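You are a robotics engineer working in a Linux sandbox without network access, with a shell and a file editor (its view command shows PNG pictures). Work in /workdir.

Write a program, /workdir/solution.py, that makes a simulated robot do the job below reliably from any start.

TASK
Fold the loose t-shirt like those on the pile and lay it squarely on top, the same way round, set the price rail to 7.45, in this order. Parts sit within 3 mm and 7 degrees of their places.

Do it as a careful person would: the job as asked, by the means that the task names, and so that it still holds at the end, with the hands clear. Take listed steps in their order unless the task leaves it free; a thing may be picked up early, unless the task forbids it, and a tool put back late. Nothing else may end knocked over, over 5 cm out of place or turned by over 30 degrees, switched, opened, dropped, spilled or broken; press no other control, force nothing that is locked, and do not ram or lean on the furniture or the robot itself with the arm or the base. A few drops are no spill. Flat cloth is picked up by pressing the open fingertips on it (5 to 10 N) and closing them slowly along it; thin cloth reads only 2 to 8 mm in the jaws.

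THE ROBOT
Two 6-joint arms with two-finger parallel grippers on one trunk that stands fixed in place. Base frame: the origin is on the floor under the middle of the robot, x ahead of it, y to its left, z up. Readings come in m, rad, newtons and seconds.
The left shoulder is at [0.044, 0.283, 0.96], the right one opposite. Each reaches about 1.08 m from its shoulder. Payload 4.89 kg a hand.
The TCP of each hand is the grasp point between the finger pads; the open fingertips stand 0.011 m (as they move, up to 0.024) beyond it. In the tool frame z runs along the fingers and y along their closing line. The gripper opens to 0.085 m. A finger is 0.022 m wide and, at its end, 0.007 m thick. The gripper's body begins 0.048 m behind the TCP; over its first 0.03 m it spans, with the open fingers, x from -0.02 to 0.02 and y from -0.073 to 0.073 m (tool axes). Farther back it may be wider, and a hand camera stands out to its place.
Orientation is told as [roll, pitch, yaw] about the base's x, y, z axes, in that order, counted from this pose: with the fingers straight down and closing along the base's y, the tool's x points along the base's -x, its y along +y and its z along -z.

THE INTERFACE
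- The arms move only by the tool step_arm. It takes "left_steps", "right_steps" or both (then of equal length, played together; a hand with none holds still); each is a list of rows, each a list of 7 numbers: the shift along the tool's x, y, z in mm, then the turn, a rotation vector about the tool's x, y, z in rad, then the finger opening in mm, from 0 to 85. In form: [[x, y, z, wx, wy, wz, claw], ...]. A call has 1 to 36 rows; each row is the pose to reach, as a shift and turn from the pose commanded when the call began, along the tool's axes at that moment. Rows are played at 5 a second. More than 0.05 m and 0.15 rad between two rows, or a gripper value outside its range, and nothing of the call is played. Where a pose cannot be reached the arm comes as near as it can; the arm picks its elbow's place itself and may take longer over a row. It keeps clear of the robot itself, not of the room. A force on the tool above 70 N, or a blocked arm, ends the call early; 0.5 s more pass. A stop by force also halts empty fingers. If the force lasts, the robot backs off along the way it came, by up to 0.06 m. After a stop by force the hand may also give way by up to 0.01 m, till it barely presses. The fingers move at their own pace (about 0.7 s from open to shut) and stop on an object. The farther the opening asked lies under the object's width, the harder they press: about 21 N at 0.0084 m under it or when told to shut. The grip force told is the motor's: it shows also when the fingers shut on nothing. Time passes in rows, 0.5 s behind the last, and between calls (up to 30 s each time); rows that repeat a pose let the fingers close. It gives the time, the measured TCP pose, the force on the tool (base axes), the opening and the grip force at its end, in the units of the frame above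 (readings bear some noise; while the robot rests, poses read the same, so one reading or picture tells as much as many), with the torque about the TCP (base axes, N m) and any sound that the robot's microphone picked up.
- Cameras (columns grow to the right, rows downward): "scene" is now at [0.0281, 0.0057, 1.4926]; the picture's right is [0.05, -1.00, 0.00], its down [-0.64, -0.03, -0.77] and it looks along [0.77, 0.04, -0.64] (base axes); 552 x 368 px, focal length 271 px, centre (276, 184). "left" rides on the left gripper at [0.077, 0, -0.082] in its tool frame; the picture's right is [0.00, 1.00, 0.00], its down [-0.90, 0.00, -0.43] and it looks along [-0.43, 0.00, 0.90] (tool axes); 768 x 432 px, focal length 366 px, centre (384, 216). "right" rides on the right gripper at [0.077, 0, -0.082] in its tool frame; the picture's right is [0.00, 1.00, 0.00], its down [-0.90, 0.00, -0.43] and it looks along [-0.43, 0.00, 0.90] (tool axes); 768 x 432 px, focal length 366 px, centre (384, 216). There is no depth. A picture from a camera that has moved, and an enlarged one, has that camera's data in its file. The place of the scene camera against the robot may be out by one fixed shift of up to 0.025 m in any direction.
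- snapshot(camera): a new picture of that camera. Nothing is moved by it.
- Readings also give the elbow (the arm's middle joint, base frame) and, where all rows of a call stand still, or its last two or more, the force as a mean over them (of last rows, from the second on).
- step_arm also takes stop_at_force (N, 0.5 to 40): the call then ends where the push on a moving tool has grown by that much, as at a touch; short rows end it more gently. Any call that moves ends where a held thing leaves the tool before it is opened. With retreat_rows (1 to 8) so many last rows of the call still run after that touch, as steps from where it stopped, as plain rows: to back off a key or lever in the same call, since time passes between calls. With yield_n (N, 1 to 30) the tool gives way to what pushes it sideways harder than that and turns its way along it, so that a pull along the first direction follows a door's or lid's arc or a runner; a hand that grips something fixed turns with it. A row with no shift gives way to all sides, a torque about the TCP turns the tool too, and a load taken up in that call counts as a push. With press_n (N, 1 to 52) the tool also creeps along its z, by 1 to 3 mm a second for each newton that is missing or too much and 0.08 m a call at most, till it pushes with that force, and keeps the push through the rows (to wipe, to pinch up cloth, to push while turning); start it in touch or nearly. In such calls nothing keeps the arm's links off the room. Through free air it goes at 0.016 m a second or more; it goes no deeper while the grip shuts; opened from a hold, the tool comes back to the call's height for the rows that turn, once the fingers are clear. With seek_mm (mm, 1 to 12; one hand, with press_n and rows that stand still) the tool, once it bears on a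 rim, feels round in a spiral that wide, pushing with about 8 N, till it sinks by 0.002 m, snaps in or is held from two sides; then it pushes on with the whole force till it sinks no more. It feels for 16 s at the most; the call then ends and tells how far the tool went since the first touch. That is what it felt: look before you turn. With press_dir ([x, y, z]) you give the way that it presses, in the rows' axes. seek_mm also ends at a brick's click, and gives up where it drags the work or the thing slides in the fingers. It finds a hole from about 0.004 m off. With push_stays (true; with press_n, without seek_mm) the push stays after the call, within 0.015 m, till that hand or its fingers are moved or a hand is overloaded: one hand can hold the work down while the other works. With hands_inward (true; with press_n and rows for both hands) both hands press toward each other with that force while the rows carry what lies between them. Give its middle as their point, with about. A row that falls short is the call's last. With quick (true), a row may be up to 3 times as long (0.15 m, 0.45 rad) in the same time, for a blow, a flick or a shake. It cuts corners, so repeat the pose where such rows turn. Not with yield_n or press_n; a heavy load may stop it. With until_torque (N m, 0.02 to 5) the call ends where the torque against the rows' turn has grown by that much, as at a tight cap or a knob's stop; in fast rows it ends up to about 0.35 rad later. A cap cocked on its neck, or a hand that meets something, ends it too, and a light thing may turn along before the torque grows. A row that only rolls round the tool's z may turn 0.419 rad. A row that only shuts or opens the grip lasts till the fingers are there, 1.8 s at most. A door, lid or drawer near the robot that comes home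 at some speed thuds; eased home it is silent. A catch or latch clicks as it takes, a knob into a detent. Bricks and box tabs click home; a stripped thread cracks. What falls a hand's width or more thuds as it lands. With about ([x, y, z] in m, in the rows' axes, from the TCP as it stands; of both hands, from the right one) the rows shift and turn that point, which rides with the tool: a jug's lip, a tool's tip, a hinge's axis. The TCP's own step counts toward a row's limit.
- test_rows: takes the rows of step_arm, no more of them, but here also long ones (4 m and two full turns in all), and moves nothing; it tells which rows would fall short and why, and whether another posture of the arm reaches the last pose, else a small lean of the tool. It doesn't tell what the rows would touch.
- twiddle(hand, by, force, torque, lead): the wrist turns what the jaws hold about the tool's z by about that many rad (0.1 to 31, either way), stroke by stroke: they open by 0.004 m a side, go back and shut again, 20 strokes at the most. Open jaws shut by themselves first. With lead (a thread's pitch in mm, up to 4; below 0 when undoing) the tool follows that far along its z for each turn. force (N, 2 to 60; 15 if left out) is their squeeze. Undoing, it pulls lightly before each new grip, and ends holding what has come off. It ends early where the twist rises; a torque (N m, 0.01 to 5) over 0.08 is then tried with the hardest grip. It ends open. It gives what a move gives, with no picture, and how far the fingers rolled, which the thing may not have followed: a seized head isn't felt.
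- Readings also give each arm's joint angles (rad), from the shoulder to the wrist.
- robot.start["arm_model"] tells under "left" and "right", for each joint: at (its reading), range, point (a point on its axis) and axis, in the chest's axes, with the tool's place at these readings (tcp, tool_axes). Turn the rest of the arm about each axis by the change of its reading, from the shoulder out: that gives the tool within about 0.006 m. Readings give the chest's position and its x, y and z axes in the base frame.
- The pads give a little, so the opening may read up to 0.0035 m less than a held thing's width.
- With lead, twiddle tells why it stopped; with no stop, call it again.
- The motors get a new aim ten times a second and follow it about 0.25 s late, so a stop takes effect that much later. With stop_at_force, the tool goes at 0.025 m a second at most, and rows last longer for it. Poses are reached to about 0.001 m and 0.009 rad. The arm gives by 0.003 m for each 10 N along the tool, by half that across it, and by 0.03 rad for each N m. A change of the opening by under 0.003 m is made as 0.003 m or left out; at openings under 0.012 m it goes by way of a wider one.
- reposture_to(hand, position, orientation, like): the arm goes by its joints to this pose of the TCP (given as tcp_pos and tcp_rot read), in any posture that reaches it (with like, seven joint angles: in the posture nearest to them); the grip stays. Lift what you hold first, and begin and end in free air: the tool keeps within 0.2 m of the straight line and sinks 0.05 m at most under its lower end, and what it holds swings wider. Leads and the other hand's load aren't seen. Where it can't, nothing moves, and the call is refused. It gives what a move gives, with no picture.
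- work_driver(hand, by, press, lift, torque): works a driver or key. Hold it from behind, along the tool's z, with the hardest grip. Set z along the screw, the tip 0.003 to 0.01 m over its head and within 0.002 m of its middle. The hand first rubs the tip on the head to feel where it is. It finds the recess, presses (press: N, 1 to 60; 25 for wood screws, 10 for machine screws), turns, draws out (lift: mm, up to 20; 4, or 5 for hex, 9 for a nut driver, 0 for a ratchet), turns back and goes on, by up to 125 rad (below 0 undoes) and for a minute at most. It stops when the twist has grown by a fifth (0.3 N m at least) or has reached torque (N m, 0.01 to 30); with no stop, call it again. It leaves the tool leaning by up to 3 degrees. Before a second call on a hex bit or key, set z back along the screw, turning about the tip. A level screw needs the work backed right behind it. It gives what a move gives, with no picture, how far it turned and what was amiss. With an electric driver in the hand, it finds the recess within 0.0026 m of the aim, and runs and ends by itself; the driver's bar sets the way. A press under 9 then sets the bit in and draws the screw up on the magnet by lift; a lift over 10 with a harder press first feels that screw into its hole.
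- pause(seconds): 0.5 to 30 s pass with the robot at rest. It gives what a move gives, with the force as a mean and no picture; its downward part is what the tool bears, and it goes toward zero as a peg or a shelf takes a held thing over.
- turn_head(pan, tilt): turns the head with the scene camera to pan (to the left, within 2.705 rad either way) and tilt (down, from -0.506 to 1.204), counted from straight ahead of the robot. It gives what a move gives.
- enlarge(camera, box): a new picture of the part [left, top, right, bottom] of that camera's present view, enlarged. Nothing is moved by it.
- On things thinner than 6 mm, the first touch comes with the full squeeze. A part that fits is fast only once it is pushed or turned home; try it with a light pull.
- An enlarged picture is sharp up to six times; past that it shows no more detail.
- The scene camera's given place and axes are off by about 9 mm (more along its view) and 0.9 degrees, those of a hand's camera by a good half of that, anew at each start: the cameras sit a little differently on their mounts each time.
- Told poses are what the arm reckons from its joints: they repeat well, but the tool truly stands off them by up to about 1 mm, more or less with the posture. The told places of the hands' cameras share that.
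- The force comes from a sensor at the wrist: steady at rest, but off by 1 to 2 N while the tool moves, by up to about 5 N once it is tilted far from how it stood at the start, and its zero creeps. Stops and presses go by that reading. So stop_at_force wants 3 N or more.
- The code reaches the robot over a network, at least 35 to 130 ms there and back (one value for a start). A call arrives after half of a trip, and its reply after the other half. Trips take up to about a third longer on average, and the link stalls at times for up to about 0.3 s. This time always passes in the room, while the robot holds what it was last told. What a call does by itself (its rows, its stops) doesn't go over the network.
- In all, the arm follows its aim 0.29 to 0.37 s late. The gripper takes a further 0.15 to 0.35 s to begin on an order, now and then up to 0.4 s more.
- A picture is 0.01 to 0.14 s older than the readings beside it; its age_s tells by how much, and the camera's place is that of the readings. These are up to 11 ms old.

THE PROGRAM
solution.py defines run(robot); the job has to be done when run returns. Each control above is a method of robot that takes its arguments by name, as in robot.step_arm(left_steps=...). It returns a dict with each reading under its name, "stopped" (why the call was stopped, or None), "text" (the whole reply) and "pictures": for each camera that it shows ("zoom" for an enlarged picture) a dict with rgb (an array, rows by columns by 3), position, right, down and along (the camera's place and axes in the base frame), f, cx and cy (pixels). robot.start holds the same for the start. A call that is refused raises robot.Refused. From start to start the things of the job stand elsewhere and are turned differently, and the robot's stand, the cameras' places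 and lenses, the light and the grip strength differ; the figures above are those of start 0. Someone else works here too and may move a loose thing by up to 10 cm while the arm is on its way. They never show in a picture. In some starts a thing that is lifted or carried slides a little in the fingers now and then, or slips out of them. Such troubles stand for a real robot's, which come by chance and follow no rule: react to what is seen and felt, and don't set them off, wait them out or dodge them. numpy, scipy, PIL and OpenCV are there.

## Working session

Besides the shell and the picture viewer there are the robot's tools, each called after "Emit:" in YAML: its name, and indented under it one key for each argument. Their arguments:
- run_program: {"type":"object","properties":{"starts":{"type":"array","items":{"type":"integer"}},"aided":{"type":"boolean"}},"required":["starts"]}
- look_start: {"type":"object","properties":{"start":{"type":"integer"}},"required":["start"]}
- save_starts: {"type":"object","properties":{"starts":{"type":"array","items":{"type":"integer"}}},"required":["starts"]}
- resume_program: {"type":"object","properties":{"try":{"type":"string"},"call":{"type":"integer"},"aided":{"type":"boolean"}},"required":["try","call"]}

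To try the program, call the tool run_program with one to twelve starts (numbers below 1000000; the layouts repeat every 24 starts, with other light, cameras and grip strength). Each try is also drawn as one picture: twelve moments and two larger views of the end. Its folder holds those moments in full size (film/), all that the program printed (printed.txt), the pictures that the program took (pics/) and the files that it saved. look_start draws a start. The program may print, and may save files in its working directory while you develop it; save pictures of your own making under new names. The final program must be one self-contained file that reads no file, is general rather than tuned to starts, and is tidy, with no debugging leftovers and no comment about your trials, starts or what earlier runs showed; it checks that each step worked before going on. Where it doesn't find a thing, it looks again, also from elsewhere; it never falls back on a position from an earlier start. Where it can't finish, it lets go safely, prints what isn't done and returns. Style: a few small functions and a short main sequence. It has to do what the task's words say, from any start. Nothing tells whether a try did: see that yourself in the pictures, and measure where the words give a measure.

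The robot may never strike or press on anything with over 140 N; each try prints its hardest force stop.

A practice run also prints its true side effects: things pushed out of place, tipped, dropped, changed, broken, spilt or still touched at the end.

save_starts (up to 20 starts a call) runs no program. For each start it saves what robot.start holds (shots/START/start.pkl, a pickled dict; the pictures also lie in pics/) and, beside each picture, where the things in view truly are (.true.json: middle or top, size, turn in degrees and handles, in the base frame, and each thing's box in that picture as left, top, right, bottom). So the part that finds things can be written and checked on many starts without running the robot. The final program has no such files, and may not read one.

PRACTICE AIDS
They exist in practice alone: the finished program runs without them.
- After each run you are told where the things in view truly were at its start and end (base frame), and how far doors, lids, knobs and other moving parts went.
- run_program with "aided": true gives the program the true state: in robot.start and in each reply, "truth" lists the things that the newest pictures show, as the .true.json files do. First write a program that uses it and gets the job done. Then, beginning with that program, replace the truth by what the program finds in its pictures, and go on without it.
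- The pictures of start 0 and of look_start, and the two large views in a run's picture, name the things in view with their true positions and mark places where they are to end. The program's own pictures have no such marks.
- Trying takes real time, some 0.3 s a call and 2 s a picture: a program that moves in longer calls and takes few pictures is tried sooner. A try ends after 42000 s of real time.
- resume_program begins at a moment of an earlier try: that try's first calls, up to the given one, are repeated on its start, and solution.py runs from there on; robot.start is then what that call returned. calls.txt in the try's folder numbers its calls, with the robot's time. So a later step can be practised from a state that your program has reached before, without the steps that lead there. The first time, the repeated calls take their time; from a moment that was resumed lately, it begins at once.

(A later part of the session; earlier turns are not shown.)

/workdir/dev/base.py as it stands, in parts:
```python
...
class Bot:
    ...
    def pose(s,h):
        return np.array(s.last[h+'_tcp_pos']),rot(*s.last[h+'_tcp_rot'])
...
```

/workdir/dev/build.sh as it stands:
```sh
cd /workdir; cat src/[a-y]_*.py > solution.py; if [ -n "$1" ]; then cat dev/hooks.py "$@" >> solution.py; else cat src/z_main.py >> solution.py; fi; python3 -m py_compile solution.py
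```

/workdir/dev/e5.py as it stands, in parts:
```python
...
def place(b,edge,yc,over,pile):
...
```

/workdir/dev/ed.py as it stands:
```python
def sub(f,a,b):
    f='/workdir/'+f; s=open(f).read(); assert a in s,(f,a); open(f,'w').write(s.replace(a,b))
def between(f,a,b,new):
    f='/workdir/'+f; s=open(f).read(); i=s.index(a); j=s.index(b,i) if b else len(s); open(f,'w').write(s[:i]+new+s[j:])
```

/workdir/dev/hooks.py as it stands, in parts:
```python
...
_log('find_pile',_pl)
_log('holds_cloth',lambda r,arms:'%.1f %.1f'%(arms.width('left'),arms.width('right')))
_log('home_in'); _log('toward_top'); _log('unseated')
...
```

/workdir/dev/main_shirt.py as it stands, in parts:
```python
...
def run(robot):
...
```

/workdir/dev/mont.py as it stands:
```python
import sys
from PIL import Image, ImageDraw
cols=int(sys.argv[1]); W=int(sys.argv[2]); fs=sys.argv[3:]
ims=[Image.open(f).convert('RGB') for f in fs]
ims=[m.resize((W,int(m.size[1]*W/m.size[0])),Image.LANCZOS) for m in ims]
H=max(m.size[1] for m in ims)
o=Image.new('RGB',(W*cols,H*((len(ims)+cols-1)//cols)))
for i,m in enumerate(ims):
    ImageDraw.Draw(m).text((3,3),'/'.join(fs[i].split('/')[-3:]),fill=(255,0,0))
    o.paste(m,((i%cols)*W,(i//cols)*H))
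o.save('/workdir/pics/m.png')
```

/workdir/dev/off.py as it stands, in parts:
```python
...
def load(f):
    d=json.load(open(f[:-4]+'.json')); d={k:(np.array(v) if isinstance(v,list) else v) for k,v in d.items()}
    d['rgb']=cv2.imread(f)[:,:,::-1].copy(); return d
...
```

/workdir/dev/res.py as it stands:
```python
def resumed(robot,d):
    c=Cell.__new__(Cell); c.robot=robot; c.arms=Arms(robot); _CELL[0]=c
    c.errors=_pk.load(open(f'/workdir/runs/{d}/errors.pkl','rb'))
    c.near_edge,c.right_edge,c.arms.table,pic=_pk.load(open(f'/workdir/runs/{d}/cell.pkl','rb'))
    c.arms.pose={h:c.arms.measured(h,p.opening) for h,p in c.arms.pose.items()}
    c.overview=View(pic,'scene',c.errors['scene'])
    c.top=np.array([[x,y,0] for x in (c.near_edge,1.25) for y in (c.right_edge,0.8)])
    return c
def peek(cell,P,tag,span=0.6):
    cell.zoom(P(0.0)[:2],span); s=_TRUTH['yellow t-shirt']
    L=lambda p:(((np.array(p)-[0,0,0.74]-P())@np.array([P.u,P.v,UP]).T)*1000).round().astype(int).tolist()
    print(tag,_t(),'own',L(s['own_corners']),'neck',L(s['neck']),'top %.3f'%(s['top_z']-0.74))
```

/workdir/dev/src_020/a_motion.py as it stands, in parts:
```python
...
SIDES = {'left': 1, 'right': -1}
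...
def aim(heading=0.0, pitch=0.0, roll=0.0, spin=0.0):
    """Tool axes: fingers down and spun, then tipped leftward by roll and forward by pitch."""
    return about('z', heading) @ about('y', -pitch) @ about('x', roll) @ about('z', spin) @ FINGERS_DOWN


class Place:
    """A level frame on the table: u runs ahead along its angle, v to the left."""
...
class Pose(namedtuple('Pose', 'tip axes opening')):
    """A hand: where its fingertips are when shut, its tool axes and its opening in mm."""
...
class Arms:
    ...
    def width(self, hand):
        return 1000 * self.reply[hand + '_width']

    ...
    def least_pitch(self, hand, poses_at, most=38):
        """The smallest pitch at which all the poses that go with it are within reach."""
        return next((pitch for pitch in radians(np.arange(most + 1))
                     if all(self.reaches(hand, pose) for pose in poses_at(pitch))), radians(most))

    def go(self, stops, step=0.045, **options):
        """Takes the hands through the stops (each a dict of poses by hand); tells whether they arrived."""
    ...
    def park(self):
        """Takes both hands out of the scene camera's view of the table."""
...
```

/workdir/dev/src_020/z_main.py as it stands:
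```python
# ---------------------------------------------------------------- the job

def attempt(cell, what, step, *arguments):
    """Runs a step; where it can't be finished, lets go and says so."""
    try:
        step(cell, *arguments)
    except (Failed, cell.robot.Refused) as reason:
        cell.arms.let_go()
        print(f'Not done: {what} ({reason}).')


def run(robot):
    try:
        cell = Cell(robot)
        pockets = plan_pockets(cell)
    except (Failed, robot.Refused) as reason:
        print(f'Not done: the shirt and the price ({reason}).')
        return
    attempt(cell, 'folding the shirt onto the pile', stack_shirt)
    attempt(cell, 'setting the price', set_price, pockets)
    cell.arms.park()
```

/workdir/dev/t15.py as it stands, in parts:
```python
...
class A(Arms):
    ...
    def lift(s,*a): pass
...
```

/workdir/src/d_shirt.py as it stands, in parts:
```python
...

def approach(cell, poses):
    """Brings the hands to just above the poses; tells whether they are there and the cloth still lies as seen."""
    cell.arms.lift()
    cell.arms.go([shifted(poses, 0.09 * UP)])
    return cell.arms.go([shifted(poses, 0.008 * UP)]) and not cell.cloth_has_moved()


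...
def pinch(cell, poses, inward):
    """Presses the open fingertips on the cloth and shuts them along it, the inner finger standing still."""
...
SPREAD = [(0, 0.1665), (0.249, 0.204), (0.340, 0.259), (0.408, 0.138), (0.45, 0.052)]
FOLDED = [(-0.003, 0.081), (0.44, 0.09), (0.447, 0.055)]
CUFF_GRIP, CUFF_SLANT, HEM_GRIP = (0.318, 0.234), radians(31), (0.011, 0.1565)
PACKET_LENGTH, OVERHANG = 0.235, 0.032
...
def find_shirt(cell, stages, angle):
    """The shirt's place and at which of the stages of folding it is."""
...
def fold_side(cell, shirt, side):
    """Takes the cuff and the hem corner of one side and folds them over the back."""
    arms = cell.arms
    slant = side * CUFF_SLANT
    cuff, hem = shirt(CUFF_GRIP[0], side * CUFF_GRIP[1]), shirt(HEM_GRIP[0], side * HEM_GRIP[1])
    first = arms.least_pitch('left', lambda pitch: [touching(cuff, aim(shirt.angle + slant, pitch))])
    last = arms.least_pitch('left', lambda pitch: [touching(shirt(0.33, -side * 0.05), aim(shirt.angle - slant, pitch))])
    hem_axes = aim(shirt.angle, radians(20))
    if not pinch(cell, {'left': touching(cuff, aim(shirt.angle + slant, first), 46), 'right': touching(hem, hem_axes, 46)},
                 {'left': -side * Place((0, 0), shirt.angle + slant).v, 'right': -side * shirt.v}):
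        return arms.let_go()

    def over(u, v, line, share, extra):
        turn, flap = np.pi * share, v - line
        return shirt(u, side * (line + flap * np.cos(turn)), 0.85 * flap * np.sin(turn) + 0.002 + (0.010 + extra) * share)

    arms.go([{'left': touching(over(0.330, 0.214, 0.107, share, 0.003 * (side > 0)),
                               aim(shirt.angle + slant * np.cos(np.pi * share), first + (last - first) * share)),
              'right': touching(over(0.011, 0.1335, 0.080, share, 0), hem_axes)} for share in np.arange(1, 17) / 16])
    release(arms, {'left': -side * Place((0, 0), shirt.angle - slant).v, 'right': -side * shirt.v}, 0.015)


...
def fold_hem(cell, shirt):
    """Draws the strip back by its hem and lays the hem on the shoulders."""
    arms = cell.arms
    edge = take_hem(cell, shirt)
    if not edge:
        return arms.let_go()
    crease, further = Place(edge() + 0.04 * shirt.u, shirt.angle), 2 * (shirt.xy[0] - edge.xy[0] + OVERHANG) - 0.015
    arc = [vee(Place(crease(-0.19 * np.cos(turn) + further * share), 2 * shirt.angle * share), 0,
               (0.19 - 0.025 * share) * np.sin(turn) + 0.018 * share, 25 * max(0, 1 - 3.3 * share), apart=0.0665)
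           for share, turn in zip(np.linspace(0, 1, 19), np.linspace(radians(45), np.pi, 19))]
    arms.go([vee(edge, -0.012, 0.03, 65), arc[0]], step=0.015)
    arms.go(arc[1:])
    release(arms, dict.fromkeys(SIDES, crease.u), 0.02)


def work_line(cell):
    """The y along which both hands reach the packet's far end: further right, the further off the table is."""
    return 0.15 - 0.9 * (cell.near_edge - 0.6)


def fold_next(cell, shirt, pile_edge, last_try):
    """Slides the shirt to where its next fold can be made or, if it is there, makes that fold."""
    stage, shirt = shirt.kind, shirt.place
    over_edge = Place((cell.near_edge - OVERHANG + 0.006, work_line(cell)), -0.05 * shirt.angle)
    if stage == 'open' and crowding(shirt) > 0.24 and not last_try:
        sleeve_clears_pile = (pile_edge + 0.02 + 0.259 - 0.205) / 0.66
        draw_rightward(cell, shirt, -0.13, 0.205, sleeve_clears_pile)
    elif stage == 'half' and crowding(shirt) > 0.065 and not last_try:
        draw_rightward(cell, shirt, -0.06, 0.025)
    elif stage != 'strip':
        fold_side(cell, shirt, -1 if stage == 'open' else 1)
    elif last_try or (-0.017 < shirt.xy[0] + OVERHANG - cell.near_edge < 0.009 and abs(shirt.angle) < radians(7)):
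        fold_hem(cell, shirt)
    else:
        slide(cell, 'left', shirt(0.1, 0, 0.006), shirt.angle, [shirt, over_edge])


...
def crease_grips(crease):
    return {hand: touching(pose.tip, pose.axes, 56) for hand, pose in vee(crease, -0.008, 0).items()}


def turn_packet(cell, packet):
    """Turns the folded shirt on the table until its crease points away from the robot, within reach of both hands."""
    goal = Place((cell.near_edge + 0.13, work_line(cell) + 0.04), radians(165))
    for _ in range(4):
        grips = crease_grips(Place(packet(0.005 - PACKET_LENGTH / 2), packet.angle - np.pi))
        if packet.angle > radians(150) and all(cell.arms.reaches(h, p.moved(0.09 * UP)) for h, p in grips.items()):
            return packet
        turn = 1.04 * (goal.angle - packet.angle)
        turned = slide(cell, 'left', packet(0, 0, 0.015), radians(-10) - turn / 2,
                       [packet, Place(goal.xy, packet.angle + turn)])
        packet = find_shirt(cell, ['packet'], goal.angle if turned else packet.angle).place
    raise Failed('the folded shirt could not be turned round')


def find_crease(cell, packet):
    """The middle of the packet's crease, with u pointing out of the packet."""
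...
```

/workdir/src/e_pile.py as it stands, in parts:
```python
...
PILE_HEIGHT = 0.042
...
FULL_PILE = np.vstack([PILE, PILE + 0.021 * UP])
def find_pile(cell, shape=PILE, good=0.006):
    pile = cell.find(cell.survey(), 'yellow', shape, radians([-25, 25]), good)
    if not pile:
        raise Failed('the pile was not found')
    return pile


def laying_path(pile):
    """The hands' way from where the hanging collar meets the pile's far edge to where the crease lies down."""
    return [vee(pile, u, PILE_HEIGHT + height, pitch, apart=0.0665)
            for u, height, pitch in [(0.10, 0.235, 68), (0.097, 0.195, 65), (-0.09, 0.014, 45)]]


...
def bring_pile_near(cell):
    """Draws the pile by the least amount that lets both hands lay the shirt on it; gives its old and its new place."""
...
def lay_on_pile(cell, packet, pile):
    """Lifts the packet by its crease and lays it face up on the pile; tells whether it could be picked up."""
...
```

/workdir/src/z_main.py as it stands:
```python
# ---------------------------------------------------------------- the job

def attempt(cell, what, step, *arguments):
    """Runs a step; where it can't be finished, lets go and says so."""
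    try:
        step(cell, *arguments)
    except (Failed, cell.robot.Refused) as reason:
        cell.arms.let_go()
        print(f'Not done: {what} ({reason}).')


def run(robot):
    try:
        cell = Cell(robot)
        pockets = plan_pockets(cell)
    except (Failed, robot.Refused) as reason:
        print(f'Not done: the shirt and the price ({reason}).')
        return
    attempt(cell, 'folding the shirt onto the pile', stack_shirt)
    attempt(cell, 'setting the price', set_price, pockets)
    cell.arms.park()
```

```bash
cd /workdir; for s in 1 7 10 18 2 3; do echo == $s; grep -v -E "^(home_in|   set_down|holds_cloth -> True|find_crease)" runs/023_start$s/log.txt | cut -c1-170 | sed 's/      true corners//; s/find_shirt -> //; s/ z 0.002//' ; done
cat > dev/zs.py <<'E'
import glob,json,subprocess,sys
fs=[]
for d in sys.argv[2:]:
    g=[(f,json.load(open(f[:-4]+'.json'))['f']) for f in sorted(glob.glob(d+'/pics/*zoom*.png'))]
    a=[f for f,k in g if 552/0.42<k<552/0.38]; b=[f for f,k in g if k>552/0.36]
    if not a: continue
    fs+=[a[0],a[1] if len(a)>1 else a[0],b[-1] if b else a[-1]]
subprocess.run(['python3','dev/mont.py','6',sys.argv[1]]+fs)
E
python3 dev/zs.py 330 runs/023_start{1,7,10,18,2,3}
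```

```text
== 1
find_pile -> (0.959 -0.077 2.2) t=37 
open 0.8mm (0.700 0.354 -8.6) t=185 
  NOT ARRIVED t=197 stopped in row 3 (left hand): the held thing left the tool; the comman {} left want [0.724 0.127 0.12 ] got [0.723 0.126 0.105]
open 1.2mm (0.656 0.253 5.0) t=201 
  NOT ARRIVED t=219  {} left want [0.97  0.308 0.12 ] got [0.97  0.309 0.117] right want [0.676 0.258 0.12 ] got [0.676 0.258 0.092]
  NOT ARRIVED t=220  {} right want [0.676 0.258 0.12 ] got [0.675 0.258 0.094]
  NOT ARRIVED t=221  {} right want [0.675 0.258 0.12 ] got [0.675 0.258 0.094]
half 4.6mm (0.657 0.253 4.3) t=226 
  NOT ARRIVED t=236 stopped in row 3 (left hand): the held thing left the tool; the comman {} left want [0.849 0.117 0.12 ] got [0.848 0.115 0.112]
half 3.4mm (0.678 0.129 17.3) t=240 
strip 5.5mm (0.671 0.127 15.2) t=264 
 [[8, -86], [401, -94], [413, 89], [-5, 79]] own [[3, -16], [7, 14], [351, -24], [329, 28]] neck [414, -7] top 0.031
  NOT ARRIVED t=273 stopped in row 3 (left hand): the held thing left the tool; the comman {} left want [0.673 0.15  0.12 ] got [0.671 0.149 0.106]
strip 3.4mm (0.573 0.150 4.6) t=278 
 [[3, -83], [412, -97], [421, 90], [5, 79]] own [[3, -14], [9, 14], [362, -26], [339, 25]] neck [425, -9] top 0.030
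  NOT ARRIVED t=298  {} left want [0.849 0.238 0.108] got [0.851 0.237 0.012] right want [0.87  0.107 0.108] got [0.864 0.103 0.012]
  NOT ARRIVED t=299  {} left want [0.851 0.237 0.12 ] got [0.852 0.237 0.083] right want [0.864 0.103 0.12 ] got [0.862 0.102 0.059]
  NOT ARRIVED t=300  {} left want [0.852 0.237 0.12 ] got [0.851 0.237 0.121] right want [0.862 0.102 0.12 ] got [0.861 0.102 0.09 ]
packet 7.9mm (0.797 0.173 -2.0) t=305 
 [[70, -96], [80, 91], [-120, 85], [-119, -93]] own [[80, -15], [66, 49], [22, -30], [0, 26]] neck [85, -8] top 0.037
packet 9.5mm (0.755 0.186 167.0) t=322 
 [[-80, 93], [-95, -81], [94, -98], [117, 85]] own [[107, -17], [97, 43], [49, -29], [33, 26]] neck [112, -12] top 0.037
find_pile -> (0.958 -0.080 0.3) t=322 
bring_pile_near -> (0.958 -0.080 0.3) (0.958 -0.080 0.3) t=322 
 [[-7, -92], [-13, 83], [-202, 77], [-203, -108]] own [[-206, -5], [-188, -64], [-150, 14], [-127, -40]] neck [-210, -11] top 0.037
find_pile -> (0.965 -0.079 1.9) t=357 
 [[-104, -99], [97, -118], [95, 97], [-92, 88]] own [[93, 71], [78, -103], [51, -7], [40, -27]] neck [107, -10] z 0.042 top 0.076
== 7
find_pile -> (0.921 -0.096 -5.0) t=36 
open 0.7mm (0.657 0.340 -1.1) t=206 
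open 1.7mm (0.653 0.256 7.4) t=220 
  NOT ARRIVED t=237  {} left want [0.963 0.323 0.12 ] got [0.964 0.325 0.114] right want [0.673 0.262 0.12 ] got [0.673 0.262 0.104]
half 8.6mm (0.658 0.251 8.9) t=242 
half 4.9mm (0.673 0.148 18.6) t=256 
strip 6.1mm (0.668 0.145 16.6) t=279 
 [[2, -83], [405, -87], [415, 77], [-6, 78]] own [[3, -14], [7, 10], [352, -17], [335, 15]] neck [413, -11] top 0.037
strip 3.1mm (0.566 0.144 6.6) t=293 
 [[1, -76], [426, -86], [426, 84], [10, 79]] own [[7, -9], [14, 15], [370, -13], [351, 16]] neck [432, -7] top 0.036
  NOT ARRIVED t=314  {} left want [0.83  0.241 0.108] got [0.83  0.24  0.009] right want [0.86  0.112 0.108] got [0.852 0.111 0.013]
  NOT ARRIVED t=314  {} left want [0.83 0.24 0.12] got [0.83 0.24 0.08] right want [0.852 0.111 0.12 ] got [0.85  0.11  0.059]
  NOT ARRIVED t=316  {} left want [0.83 0.24 0.12] got [0.829 0.24  0.12 ] right want [0.85 0.11 0.12] got [0.849 0.109 0.09 ]
packet 9.7mm (0.793 0.170 1.0) t=321 
 [[-116, -90], [77, -89], [84, 81], [-126, 83]] own [[71, -31], [70, 24], [25, -11], [8, 15]] neck [85, -11] top 0.040
packet 9.8mm (0.757 0.186 166.1) t=337 
 [[-86, 93], [-96, -74], [97, -96], [118, 76]] own [[96, -36], [99, 21], [52, -11], [42, 14]] neck [111, -20] top 0.036
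find_pile -> (0.921 -0.096 -5.1) t=337 
bring_pile_near -> (0.921 -0.096 -5.1) (0.921 -0.096 -5.1) t=337 
 [[-6, -89], [-19, 78], [-213, 73], [-211, -99]] own [[-203, 15], [-199, -43], [-157, -5], [-143, -28]] neck [-216, -3] top 0.036
find_pile -> (0.927 -0.095 -3.7) t=373 
 [[-110, -86], [106, -102], [98, 97], [-107, 79]] own [[82, 18], [68, -51], [60, -20], [43, 2]] neck [111, 7] z 0.040 top 0.075
== 10
find_pile -> (0.953 -0.142 23.2) t=35 
open 1.1mm (0.695 0.384 -8.9) t=286 
open 1.6mm (0.694 0.242 6.4) t=302 
half 5.1mm (0.697 0.241 7.1) t=323 
half 3.5mm (0.725 0.129 19.2) t=337 
strip 4.1mm (0.723 0.125 19.8) t=358 
 [[1, -84], [434, -62], [420, 86], [-3, 83]] own [[0, -18], [2, 15], [342, -55], [317, 54]] neck [422, -6] top 0.024
strip 4.3mm (0.600 0.110 7.5) t=372 
 [[14, -93], [441, -79], [436, 85], [32, 74]] own [[20, -27], [29, 9], [364, -60], [334, 48]] neck [443, -8] top 0.024
strip 5.8mm (0.633 0.086 11.3) t=385 
 [[-7, -78], [425, -62], [413, 86], [33, 90]] own [[9, -12], [17, 24], [332, -54], [309, 56]] neck [414, -7] top 0.037
strip 6.0mm (0.609 0.085 10.5) t=399 
 [[3, -71], [429, -78], [428, 85], [59, 95]] own [[20, -7], [37, 32], [352, -57], [325, 52]] neck [432, -7] top 0.038
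strip 11.9mm (0.619 0.088 10.2) t=414 
 [[-5, -61], [419, -77], [417, 86], [73, 98]] own [[19, 1], [43, 39], [341, -56], [314, 53]] neck [421, -5] top 0.043
holds_cloth -> False t=423 0.0 2.8
strip 9.2mm (0.607 0.091 9.4) t=431 
 [[5, -67], [427, -81], [428, 83], [70, 95]] own [[21, -5], [43, 36], [350, -59], [324, 51]] neck [431, -9] top 0.042
holds_cloth -> False t=440 0.0 3.7
strip 5.0mm (0.589 0.105 6.4) t=447 
 [[30, -85], [438, -82], [437, 81], [49, 88]] own [[37, -23], [40, 22], [360, -60], [334, 49]] neck [441, -11] top 0.034
packet 6.9mm (0.820 0.114 12.2) t=474 
 [[-117, -92], [99, -81], [96, 67], [-121, 87]] own [[79, -8], [76, 40], [8, -67], [-9, 45]] neck [92, -24] top 0.034
packet 8.2mm (0.804 0.145 165.6) t=491 
 [[-90, 92], [-99, -85], [119, -77], [118, 70]] own [[100, -5], [101, 39], [30, -64], [19, 46]] neck [113, -22] top 0.034
packet 8.4mm (0.767 0.149 164.7) t=504 
 [[-107, 91], [-113, -88], [106, -78], [103, 72]] own [[87, -5], [87, 40], [17, -65], [4, 45]] neck [100, -22] top 0.033
find_pile -> (0.953 -0.142 23.0) t=504 
find_pile -> (0.952 -0.118 19.5) t=518 
bring_pile_near -> (0.953 -0.142 23.0) (0.952 -0.118 19.5) t=518 
 [[-7, -91], [-14, 88], [-231, 63], [-218, -86]] own [[-207, -8], [-204, -53], [-142, 56], [-122, -52]] neck [-221, 8] top 0.033
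find_pile -> (0.957 -0.114 24.7) t=555 
 [[-109, -87], [96, -114], [105, 94], [-90, 94]] own [[82, 75], [73, -78], [48, 23], [52, -25]] neck [113, -6] z 0.040 top 0.076
find_pile -> (0.953 -0.136 21.0) t=569 
 [[-111, -87], [95, -114], [104, 95], [-90, 94]] own [[81, 75], [72, -78], [47, 23], [50, -24]] neck [112, -6] z 0.040 top 0.076
== 18
find_pile -> (0.970 -0.271 -33.6) t=37 
open 0.7mm (0.646 0.297 -4.6) t=150 
  NOT ARRIVED t=162 stopped in row 3 (left hand): the held thing left the tool; the comman {} left want [0.802 0.103 0.12 ] got [0.801 0.102 0.106]
open 1.3mm (0.635 0.226 2.7) t=166 
  NOT ARRIVED t=185  {} left want [0.949 0.267 0.12 ] got [0.948 0.268 0.116] right want [0.656 0.231 0.12 ] got [0.656 0.23  0.096]
  NOT ARRIVED t=187  {} right want [0.656 0.23  0.12 ] got [0.656 0.23  0.098]
  NOT ARRIVED t=188  {} right want [0.656 0.23  0.12 ] got [0.656 0.23  0.099]
half 3.8mm (0.635 0.226 2.4) t=193 
  NOT ARRIVED t=203 stopped in row 3 (left hand): the held thing left the tool; the comman {} left want [0.836 0.09  0.12 ] got [0.835 0.09  0.105]
half 3.6mm (0.666 0.111 15.0) t=208 
strip 3.2mm (0.662 0.107 15.3) t=230 
 [[-1, -85], [421, -85], [421, 89], [-2, 81]] own [[5, -20], [7, 7], [354, -32], [327, 25]] neck [426, -3] top 0.031
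  NOT ARRIVED t=241 stopped in row 3 (left hand): the held thing left the tool; the comman {} left want [0.674 0.149 0.12 ] got [0.672 0.149 0.105]
strip 2.5mm (0.566 0.144 2.6) t=246 
 [[6, -80], [429, -89], [433, 84], [9, 78]] own [[9, -13], [13, 13], [364, -34], [338, 23]] neck [436, -7] top 0.032
  NOT ARRIVED t=272  {} left want [0.57 0.68 0.26] got [0.586 0.679 0.268] right want [ 0.57 -0.58  0.26] got [ 0.571 -0.58   0.257]
packet 8.3mm (0.780 0.161 -2.0) t=272 
 [[82, -88], [88, 84], [-118, 85], [-120, -94]] own [[78, -20], [67, 39], [18, -37], [-7, 24]] neck [90, -7] top 0.035
  NOT ARRIVED t=285 stopped in row 3 (left hand): the held thing left the tool; the comman {} left want [0.73  0.193 0.12 ] got [0.729 0.194 0.112]
packet 9.3mm (0.752 0.192 167.5) t=288 
 [[-83, 93], [-103, -77], [100, -87], [117, 80]] own [[99, -17], [93, 38], [40, -32], [20, 28]] neck [110, -8] top 0.036
find_pile -> (0.970 -0.271 -33.7) t=288 
find_pile -> (0.958 -0.080 0.6) t=305 
bring_pile_near -> (0.970 -0.271 -33.7) (0.958 -0.080 0.6) t=305 
 [[-12, -93], [-9, 79], [-211, 68], [-212, -100]] own [[-204, -1], [-192, -55], [-146, 20], [-121, -38]] neck [-214, -11] top 0.036
find_pile -> (0.964 -0.080 0.7) t=339 
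 [[-106, -93], [111, -101], [102, 87], [-102, 83]] own [[85, 50], [67, -40], [51, 6], [38, -27]] neck [112, -1] z 0.038 top 0.077
find_pile -> (0.943 -0.176 -17.9) t=356 
 [[118, -89], [95, 97], [-108, 79], [-100, -97]] own [[81, 60], [69, -33], [50, 13], [40, -21]] neck [111, 10] z 0.038 top 0.077
find_pile -> (0.953 -0.274 -25.0) t=370 
 [[119, -84], [92, 102], [-112, 78], [-97, -98]] own [[80, 63], [69, -29], [49, 15], [40, -18]] neck [110, 14] z 0.038 top 0.077
== 2
find_pile -> (1.009 -0.223 -3.5) t=38 
open 0.8mm (0.660 0.200 -0.7) t=152 
half 4.6mm (0.662 0.201 -1.1) t=176 
half 2.3mm (0.656 0.091 9.3) t=192 
strip 4.4mm (0.655 0.086 8.6) t=213 
 [[-2, -80], [429, -59], [417, 86], [-6, 79]] own [[-4, -18], [7, 3], [353, -28], [338, 27]] neck [419, -4] top 0.038
strip 2.5mm (0.566 0.147 1.1) t=229 
 [[4, -77], [444, -62], [432, 85], [7, 78]] own [[1, -14], [15, 6], [368, -28], [353, 26]] neck [435, -6] top 0.038
  NOT ARRIVED t=258  {} left want [0.57 0.68 0.26] got [0.586 0.679 0.265] right want [ 0.57 -0.58  0.26] got [ 0.572 -0.581  0.261]
packet 10.4mm (0.796 0.158 -4.3) t=258 
 [[98, -66], [88, 82], [-124, 86], [-125, -80]] own [[79, -11], [58, 42], [23, -36], [10, 24]] neck [89, -9] top 0.037
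  NOT ARRIVED t=273 stopped in row 3 (left hand): the held thing left the tool; the comman {} left want [0.73  0.192 0.12 ] got [0.729 0.192 0.113]
packet 10.3mm (0.752 0.189 165.9) t=276 
 [[-90, 94], [-97, -72], [122, -64], [118, 80]] own [[103, -9], [82, 40], [46, -35], [37, 28]] neck [113, -8] top 0.038
find_pile -> (1.009 -0.223 -3.5) t=276 
find_pile -> (0.958 -0.070 3.7) t=291 
bring_pile_near -> (1.009 -0.223 -3.5) (0.958 -0.070 3.7) t=291 
 [[-9, -88], [-14, 79], [-233, 54], [-218, -88]] own [[-210, 1], [-185, -47], [-154, 31], [-141, -31]] neck [-219, 0] top 0.038
find_pile -> (0.962 -0.070 4.0) t=327 
 [[-100, -86], [113, -88], [101, 91], [-106, 77]] own [[87, 46], [66, -25], [58, 26], [43, -30]] neck [112, 13] z 0.040 top 0.077
find_pile -> (0.978 -0.160 -1.8) t=342 
 [[-102, -86], [111, -89], [101, 89], [-106, 77]] own [[87, 44], [64, -27], [58, 24], [43, -31]] neck [112, 11] z 0.040 top 0.077
find_pile -> (1.007 -0.225 -2.6) t=357 
 [[-101, -86], [112, -89], [101, 90], [-106, 76]] own [[87, 44], [64, -26], [58, 25], [43, -30]] neck [112, 11] z 0.040 top 0.077
== 3
find_pile -> (0.981 -0.106 -20.2) t=36 
open 1.0mm (0.732 0.371 -6.8) t=171 
  NOT ARRIVED t=182 stopped in row 3 (left hand): the held thing left the tool; the comman {} left want [0.863 0.137 0.12 ] got [0.862 0.136 0.094]
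open 2.2mm (0.704 0.252 5.6) t=186 
half 5.0mm (0.704 0.253 6.0) t=209 
  NOT ARRIVED t=218 stopped in row 3 (left hand): the held thing left the tool; the comman {} left want [0.902 0.123 0.12 ] got [0.902 0.123 0.105]
half 4.7mm (0.729 0.136 16.8) t=223 
strip 5.3mm (0.733 0.116 20.2) t=244 
 [[-4, -78], [419, -74], [416, 89], [-8, 78]] own [[0, -9], [11, 21], [350, -27], [327, 32]] neck [420, -3] top 0.037
strip 3.6mm (0.604 0.107 6.3) t=260 
 [[8, -81], [442, -79], [432, 85], [27, 64]] own [[18, -16], [27, 13], [371, -35], [346, 24]] neck [440, -6] top 0.038
  NOT ARRIVED t=279  {} left want [0.857 0.202 0.108] got [0.848 0.201 0.011] right want [0.886 0.072 0.108] got [0.873 0.068 0.012]
  NOT ARRIVED t=280  {} left want [0.848 0.201 0.12 ] got [0.848 0.201 0.084] right want [0.873 0.068 0.12 ] got [0.872 0.067 0.06 ]
  NOT ARRIVED t=282  {} left want [0.848 0.201 0.12 ] got [0.848 0.201 0.12 ] right want [0.872 0.067 0.12 ] got [0.87  0.066 0.09 ]
packet 9.7mm (0.815 0.123 4.1) t=287 
 [[-126, -83], [87, -82], [90, 78], [-126, 84]] own [[72, -13], [45, 68], [18, -37], [2, 24]] neck [91, -11] top 0.047
packet 8.5mm (0.807 0.142 167.4) t=302 
 [[-76, 98], [-106, -68], [105, -95], [126, 66]] own [[97, -24], [77, 61], [43, -43], [33, 20]] neck [116, -24] top 0.048
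packet 8.7mm (0.779 0.146 164.4) t=314 
 [[-88, 92], [-106, -72], [104, -94], [123, 67]] own [[95, -23], [76, 61], [42, -43], [32, 19]] neck [115, -24] top 0.048
find_pile -> (0.980 -0.106 -20.2) t=314 
find_pile -> (0.960 -0.071 -1.6) t=327 
bring_pile_near -> (0.980 -0.106 -20.2) (0.960 -0.071 -1.6) t=327 
 [[-9, -90], [-14, 74], [-225, 68], [-222, -94]] own [[-206, -1], [-176, -82], [-156, 26], [-138, -35]] neck [-226, -3] top 0.048
find_pile -> (0.964 -0.082 -12.4) t=360 
 [[127, -91], [59, 158], [-113, 62], [-91, -101]] own [[35, 113], [78, -45], [59, 21], [77, 92]] neck [122, -5] z 0.028 top 0.077
find_pile -> (0.975 -0.113 -13.8) t=374 
 [[127, -95], [63, 156], [-102, 74], [-91, -102]] own [[39, 111], [78, -49], [61, 18], [81, 89]] neck [124, -8] z 0.028 top 0.077
```

View /workdir/pics/m.png

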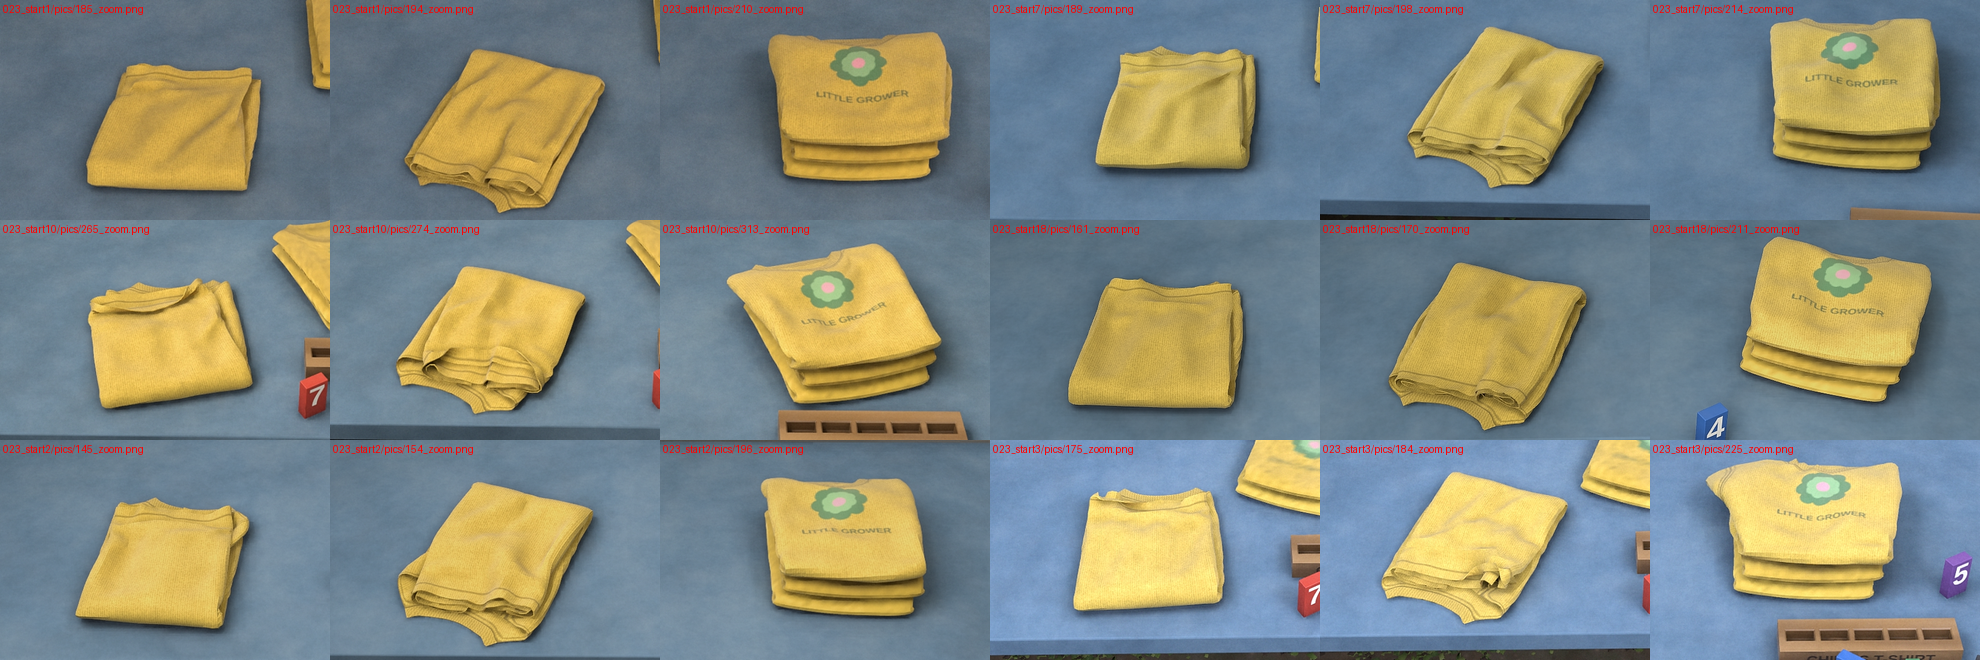

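```bash
cd /workdir && awk '$2>322 && $2<335' runs/023_start3/calls.txt | tr '\n' ';'; cat > dev/g3.py <<'E'
APART,ROLL=0.035,30
def vee(frame, u, height, pitch=0, opening=0, apart=0.066):
    return {hand: Pose(frame(u, side * (APART+apart-0.066), height), aim(frame.angle, radians(pitch), radians(-ROLL * side), -np.pi / 2), opening)
            for hand, side in SIDES.items()}
def run(robot):
    cell=resumed(robot,'023_start3'); arms=cell.arms
    packet=find_shirt(cell,['packet'],radians(160)).place
    pile=find_pile(cell)
    crease=find_crease(cell,packet); peek(cell,crease,'before')
    pinch(cell, crease_grips(crease), dict.fromkeys(SIDES, -crease.u)); peek(cell,crease,'pinched')
    arms.go([vee(crease, u, height, pitch, apart=0.0665) for u, height, pitch in [(-0.04, 0.04, 0), (-0.10, 0.17, 10), (-0.14, 0.29, 30)]], step=0.02); peek(cell,crease,'lift')
    far, *down = laying_path(pile)
    arms.go([far] * 4, step=0.02); peek(cell,pile,'far')
    arms.go(down + down[-1:], step=0.012); peek(cell,pile,'down')
    arms.go([vee(pile, u, PILE_HEIGHT + height, 45, 30) for u, height in [(-0.09, 0.014), (-0.097, 0.018), (-0.15, 0.04)]], step=0.012)
    arms.lift(0.16); arms.park(); peek(cell,pile,'end',0.35)
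E
bash dev/build.sh dev/res.py dev/g3.py
```

```text
166 323.3 s step_arm;167 327.0 s step_arm;168 327.0 s enlarge;169 327.2 s enlarge;170 331.8 s step_arm;171 332.9 s step_arm;172 332.9 s enlarge;
```

Emit:
resume_program:
  try: "023_start3"
  call: 168
  aided: true

```text
start 3: the program ran to its end; ended at 361 s after 20 calls; force stops 0; side effects: none; picture: runs/024_start3/film.png
truly, at the start (base frame, m): yellow t-shirt middle [0.959, 0.345, 0.742], its own corners (two of the hem, then the upper outer ends) [[0.709, 0.207, 0.742], [0.749, 0.538, 0.742], [1.104, 0.582, 0.743], [1.043, 0.081, 0.743]], the middle of its top edge [1.161, 0.32, 0.742], 100% lying open; price rail middle [0.77, -0.16, 0.753], turned -90.0 degrees; green pound tile middle [0.691, -0.195, 0.766], turned 0.0 degrees; red seven tile middle [0.714, -0.028, 0.766], turned -56.0 degrees; black point tile middle [0.698, -0.274, 0.766], turned -115.0 degrees; blue four tile middle [0.707, -0.133, 0.766], turned -127.0 degrees; purple five tile middle [0.811, 0.099, 0.766], turned -137.0 degrees
truly, at the end (base frame, m): yellow t-shirt middle [0.964, -0.076, 0.795], its own corners (two of the hem, then the upper outer ends) [[1.044, -0.043, 0.786], [1.04, -0.127, 0.788], [1.021, -0.046, 0.791], [1.022, -0.102, 0.798]], the middle of its top edge [1.079, -0.069, 0.769], 29% lying open; price rail middle [0.77, -0.16, 0.753], turned -90.0 degrees; green pound tile middle [0.691, -0.195, 0.766], turned 0.0 degrees; red seven tile middle [0.69, -0.08, 0.766], turned -60.0 degrees; black point tile middle [0.698, -0.274, 0.766], turned -115.0 degrees; blue four tile middle [0.707, -0.133, 0.766], turned -127.0 degrees; purple five tile middle [0.87, -0.276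, 0.766], turned 120.0 degrees; blue seed tube middle [0.786, -0.75, 0.769], turned -90.0 degrees; dust blower middle [0.786, -0.816, 0.782], turned -90.0 degrees; soil tamper middle [0.853, -0.75, 0.775], turned -90.0 degrees; purple seed tube middle [0.719, -0.882, 0.769], turned -90.0 degrees; yellow seed tube middle [0.853, -0.816, 0.769], turned -90.0 degrees; red seed tube middle [0.786, -0.882, 0.769], turned -90.0 degrees
```

```bash
cd /workdir && cat runs/024_start3/log.txt | cut -c1-200; python3 dev/mont.py 4 480 $(ls runs/024_start3/pics/*.png | tail -7)
```

```text
find_shirt -> packet 9.5mm (0.768 0.154 159.7) t=327 
      true corners [[-108, 88], [-112, -77], [99, -82], [105, 80]] own [[85, -12], [59, 70], [33, -36], [18, 25]] neck [105, -11] z 0.002 top 0.048
find_pile -> (0.959 -0.071 -1.7) t=327 
find_crease -> (0.882 0.111 -23.8) t=327 
      true corners [[-8, -87], [-14, 77], [-225, 70], [-221, -92]] own [[-206, 0], [-175, -80], [-156, 28], [-137, -33]] neck [-226, -2] z 0.002 top 0.048
before t=327 own [[-206, 0, 4], [-175, -80, 11], [-156, 28, 13], [-137, -33, 15]] neck [-226, -2, 2] top 0.048
holds_cloth -> True t=336 4.4 4.7
pinched t=336 own [[-205, 2, 4], [-174, -80, 11], [-154, 29, 13], [-137, -33, 14]] neck [-224, -1, 2] top 0.048
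lift t=340 own [[-158, 40, 100], [-134, -52, 102], [-140, 36, 132], [-133, -27, 141]] neck [-113, 9, 69] top 0.300
far t=346 own [[106, 31, 83], [126, -46, 90], [119, 30, 118], [125, -27, 130]] neck [154, 5, 65] top 0.279
down t=352 own [[85, 30, 46], [82, -53, 50], [62, 27, 52], [62, -28, 59]] neck [121, 5, 31] top 0.079
end t=361 own [[84, 30, 46], [82, -54, 48], [61, 27, 51], [64, -29, 58]] neck [120, 5, 29] top 0.079
```

View /workdir/pics/m.png

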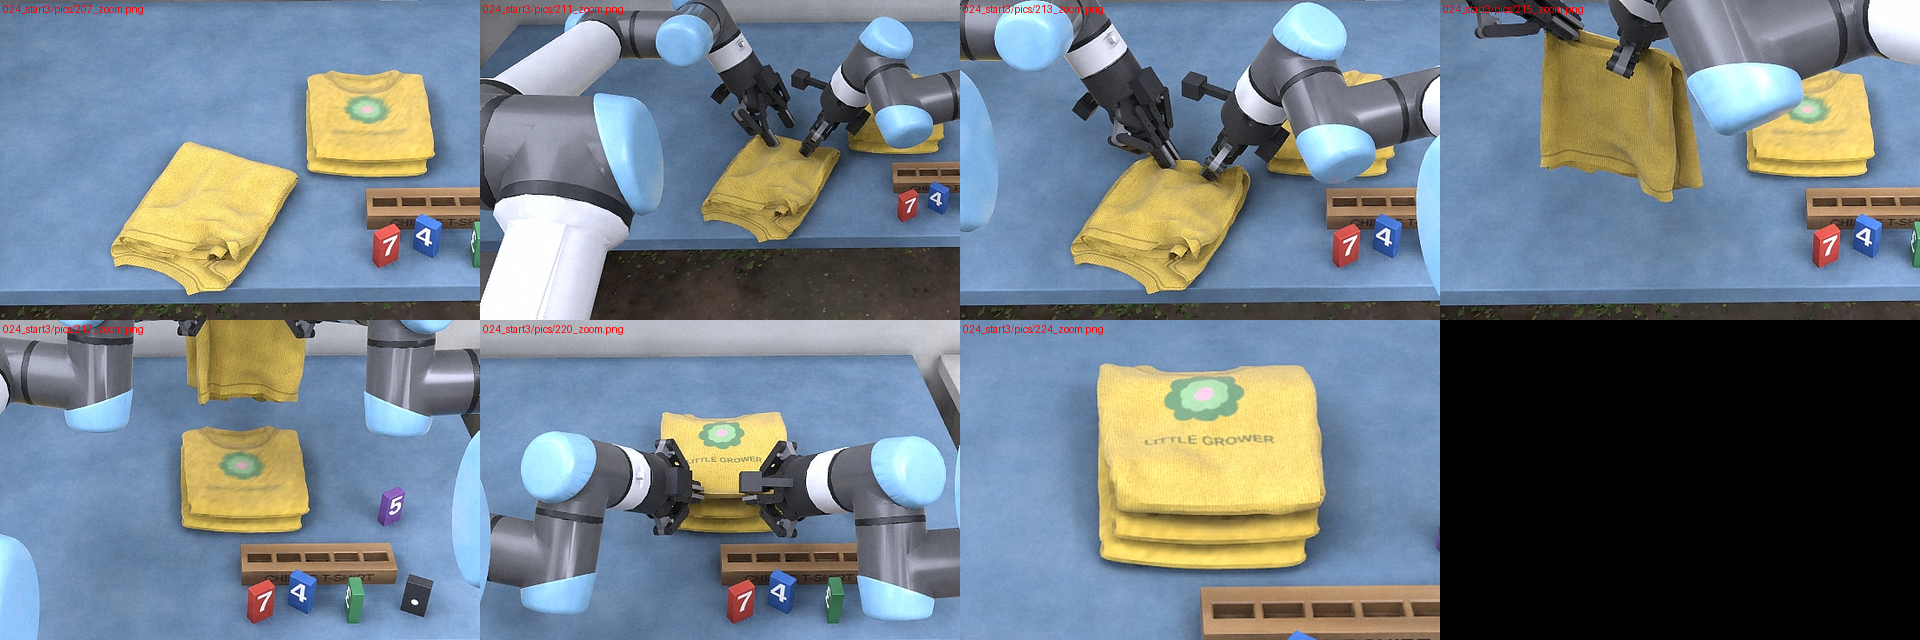

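```bash
cd /workdir && python3 - <<'E'
import sys; sys.path.insert(0,'dev')
from ed import *
f='src/d_shirt.py'
between(f,'def vee(','def approach','''def vee(frame, u, height, pitch=0, opening=0, apart=0.031):
    """Both hands at u, leaning outward, their jaws closing along u; they are close enough to hold the side flaps' edges."""
    return {hand: Pose(frame(u, side * apart, height), aim(frame.angle, radians(pitch), radians(-30 * side), -np.pi / 2), opening)
            for hand, side in SIDES.items()}


''')
sub(f,'vee(crease, -0.008, 0).items()','vee(crease, -0.008, 0, apart=0.043).items()')
sub(f,'over(0.011, 0.1335, 0.080,','over(0.011, 0.1335, 0.088,')
sub(f,'FOLDED = [(-0.003, 0.081), (0.44, 0.09), (0.447, 0.055)]','FOLDED = [(-0.003, 0.088), (0.44, 0.09), (0.447, 0.055)]')
between(f,"    crease, further = Place(edge() + 0.04","    arms.go([vee(edge, -0.012",'''    crease = Place(edge() + 0.04 * shirt.u, shirt.angle - radians(1))
    further = 2 * (shirt.xy[0] - edge.xy[0] + OVERHANG) - 0.015
    lean = max(arms.least_pitch(hand, lambda pitch: [vee(crease, 0.215 + further, 0.05, np.degrees(pitch))[hand]], 25)
               for hand in SIDES)
    arc = [vee(Place(crease(-0.19 * np.cos(turn) + further * share), 2 * crease.angle * share), 0,
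               (0.19 - 0.025 * share) * np.sin(turn) + 0.018 * share, max(np.degrees(lean), 25 - 82 * share))
           for share, turn in zip(np.linspace(0, 1, 19), np.linspace(radians(45), np.pi, 19))]
''')
sub(f,'shirt(0.1, 0, 0.006), shirt.angle','shirt(0.2, 0, 0.006), shirt.angle')
sub(f,'return 0.15 - 0.9 *','return 0.16 - 0.9 *')
sub(f,'work_line(cell) + 0.04)','work_line(cell) + 0.03)')
f='src/e_pile.py'
sub(f,', apart=0.0665)',')')
sub(f,'(-0.09, 0.014, 45)]]','(-0.1, 0.014, 45)]]')
sub(f,'[(-0.09, 0.014), (-0.097, 0.018), (-0.15, 0.04)]','[(-0.1, 0.014), (-0.107, 0.018), (-0.16, 0.04)]')
sub('dev/hooks.py',"'%.1f %.1f'%(arms.width('left'),arms.width('right'))","'%.1f %.1f apart %.4f'%(arms.width('left'),arms.width('right'),np.linalg.norm(arms.pose['left'].tip-arms.pose['right'].tip)/2)")
E
cat > dev/g4.py <<'E'
def run(robot):
    cell=resumed(robot,'@@'); arms=cell.arms
    shirt=find_shirt(cell,['strip'],radians(12))
    for move in range(5):
        fold_next(cell,shirt,0,move>3)
        shirt=find_shirt(cell,['strip','packet'],shirt.place.angle)
        if shirt.kind=='packet': break
    packet=turn_packet(cell,shirt.place)
    home,pile=bring_pile_near(cell)
    lay_on_pile(cell,packet,pile); find_pile(cell,FULL_PILE,0.012); peek(cell,pile,'end',0.35)
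E
cat > dev/rb.sh <<'E'
# rb.sh main.py rundir : build a resume program
sed "s/@@/$2/" $1 > /tmp/m.py; bash /workdir/dev/build.sh dev/res.py /tmp/m.py
E
cat > dev/lg.sh <<'E'
for d in "$@"; do echo == $d; grep -v -E "^(home_in|   set_down|find_crease)|held thing left the tool; the comman \{\} left|want \[0.57 0.68" $d/log.txt | cut -c1-170 | sed 's/      true corners//; s/find_shirt -> //; s/ z 0.002//; s/holds_cloth -> //' | tr -d ',' ; done
E
bash dev/rb.sh dev/g4.py 023_start10; for a in "10 358" "1 264" "3 244" "7 279"; do set -- $a; awk -v t=$2 '$2>t-1 && $2<t+1' runs/023_start$1/calls.txt | tr '\n' ';'; echo; done
```

```text
172 358.4 s step_arm;173 358.5 s enlarge;
131 263.5 s step_arm;132 263.5 s enlarge;
124 244.2 s step_arm;125 244.3 s enlarge;
137 279.2 s step_arm;138 279.2 s enlarge;
```

Emit:
resume_program:
  try: "023_start10"
  call: 173
  aided: true

```text
start 10: the program ran to its end; ended at 477 s after 56 calls; force stops 0; side effects: shop pile was pushed out of place; picture: runs/025_start10/film.png
truly, at the start (base frame, m): yellow t-shirt middle [0.923, 0.347, 0.742], its own corners (two of the hem, then the upper outer ends) [[0.668, 0.219, 0.742], [0.72, 0.548, 0.742], [1.076, 0.578, 0.743], [0.996, 0.08, 0.742]], the middle of its top edge [1.123, 0.315, 0.742], 100% lying open; price rail middle [0.763, -0.166, 0.753], turned -90.0 degrees; green pound tile middle [0.702, -0.129, 0.766], turned 102.0 degrees; red seven tile middle [0.713, 0.069, 0.766], turned 101.0 degrees; black point tile middle [0.792, 0.026, 0.766], turned -130.0 degrees; blue four tile middle [0.853, 0.122, 0.766], turned 116.0 degrees; purple five tile middle [0.745, -0.013, 0.766], turned -91.0 degrees
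truly, at the end (base frame, m): yellow t-shirt middle [0.946, -0.093, 0.796], its own corners (two of the hem, then the upper outer ends) [[1.008, -0.011, 0.79], [1.019, -0.092, 0.791], [0.984, -0.031, 0.798], [1.005, -0.128, 0.81]], the middle of its top edge [1.064, -0.059, 0.783], 29% lying open; price rail middle [0.763, -0.166, 0.753], turned -90.0 degrees; green pound tile middle [0.702, -0.129, 0.766], turned 102.0 degrees; red seven tile middle [0.689, -0.072, 0.766], turned -60.0 degrees; black point tile middle [0.692, -0.188, 0.766], turned 120.0 degrees; blue four tile middle [0.69, -0.248, 0.766], turned -60.0 degrees; purple five tile middle [0.694, -0.31, 0.766], turned 120.0 degrees; blue seed tube middle [0.786, -0.75, 0.769], turned -90.0 degrees; dust blower middle [0.786, -0.816, 0.782], turned -90.0 degrees; soil tamper middle [0.853, -0.75, 0.775], turned -90.0 degrees; purple seed tube middle [0.719, -0.882, 0.769], turned -90.0 degrees; yellow seed tube middle [0.853, -0.816, 0.769], turned -90.0 degrees
```

```bash
cd /workdir && bash dev/rb.sh dev/g4.py 023_start1
```

```text
(no output)
```

Emit:
resume_program:
  try: "023_start1"
  call: 132
  aided: true

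```text
start 1: the program ran to its end; ended at 371 s after 48 calls; force stops 0; side effects: none; picture: runs/026_start1/film.png
truly, at the start (base frame, m): yellow t-shirt middle [0.928, 0.319, 0.742], its own corners (two of the hem, then the upper outer ends) [[0.674, 0.19, 0.742], [0.725, 0.519, 0.742], [1.08, 0.55, 0.743], [1.003, 0.052, 0.743]], the middle of its top edge [1.129, 0.288, 0.742], 100% lying open; price rail middle [0.69, -0.257, 0.753], turned 82.0 degrees; green pound tile middle [0.7, 0.069, 0.766], turned 41.0 degrees; red seven tile middle [0.726, 0.003, 0.766], turned 164.0 degrees; black point tile middle [0.778, -0.089, 0.766], turned 19.0 degrees; blue four tile middle [0.706, -0.083, 0.766], turned -57.0 degrees; purple five tile middle [0.635, -0.063, 0.766], turned 136.0 degrees
truly, at the end (base frame, m): yellow t-shirt middle [0.944, -0.071, 0.796], its own corners (two of the hem, then the upper outer ends) [[1.034, -0.009, 0.789], [1.024, -0.085, 0.787], [1.004, -0.051, 0.799], [0.984, -0.099, 0.808]], the middle of its top edge [1.054, -0.061, 0.783], 27% lying open; price rail middle [0.69, -0.257, 0.753], turned 82.0 degrees; green pound tile middle [0.647, -0.124, 0.766], turned -60.0 degrees; red seven tile middle [0.791, -0.249, 0.766], turned 120.0 degrees; black point tile middle [0.784, -0.311, 0.766], turned -60.0 degrees; blue four tile middle [0.706, -0.083, 0.766], turned -57.0 degrees; purple five tile middle [0.635, -0.063, 0.766], turned 136.0 degrees; blue seed tube middle [0.736, -0.75, 0.769], turned -90.0 degrees; soil tamper middle [0.803, -0.75, 0.775], turned -90.0 degrees; dust blower middle [0.736, -0.816, 0.782], turned -90.0 degrees; purple seed tube middle [0.669, -0.882, 0.769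], turned -90.0 degrees; yellow seed tube middle [0.803, -0.816, 0.769], turned -90.0 degrees; red seed tube middle [0.736, -0.882, 0.769], turned -90.0 degrees
```

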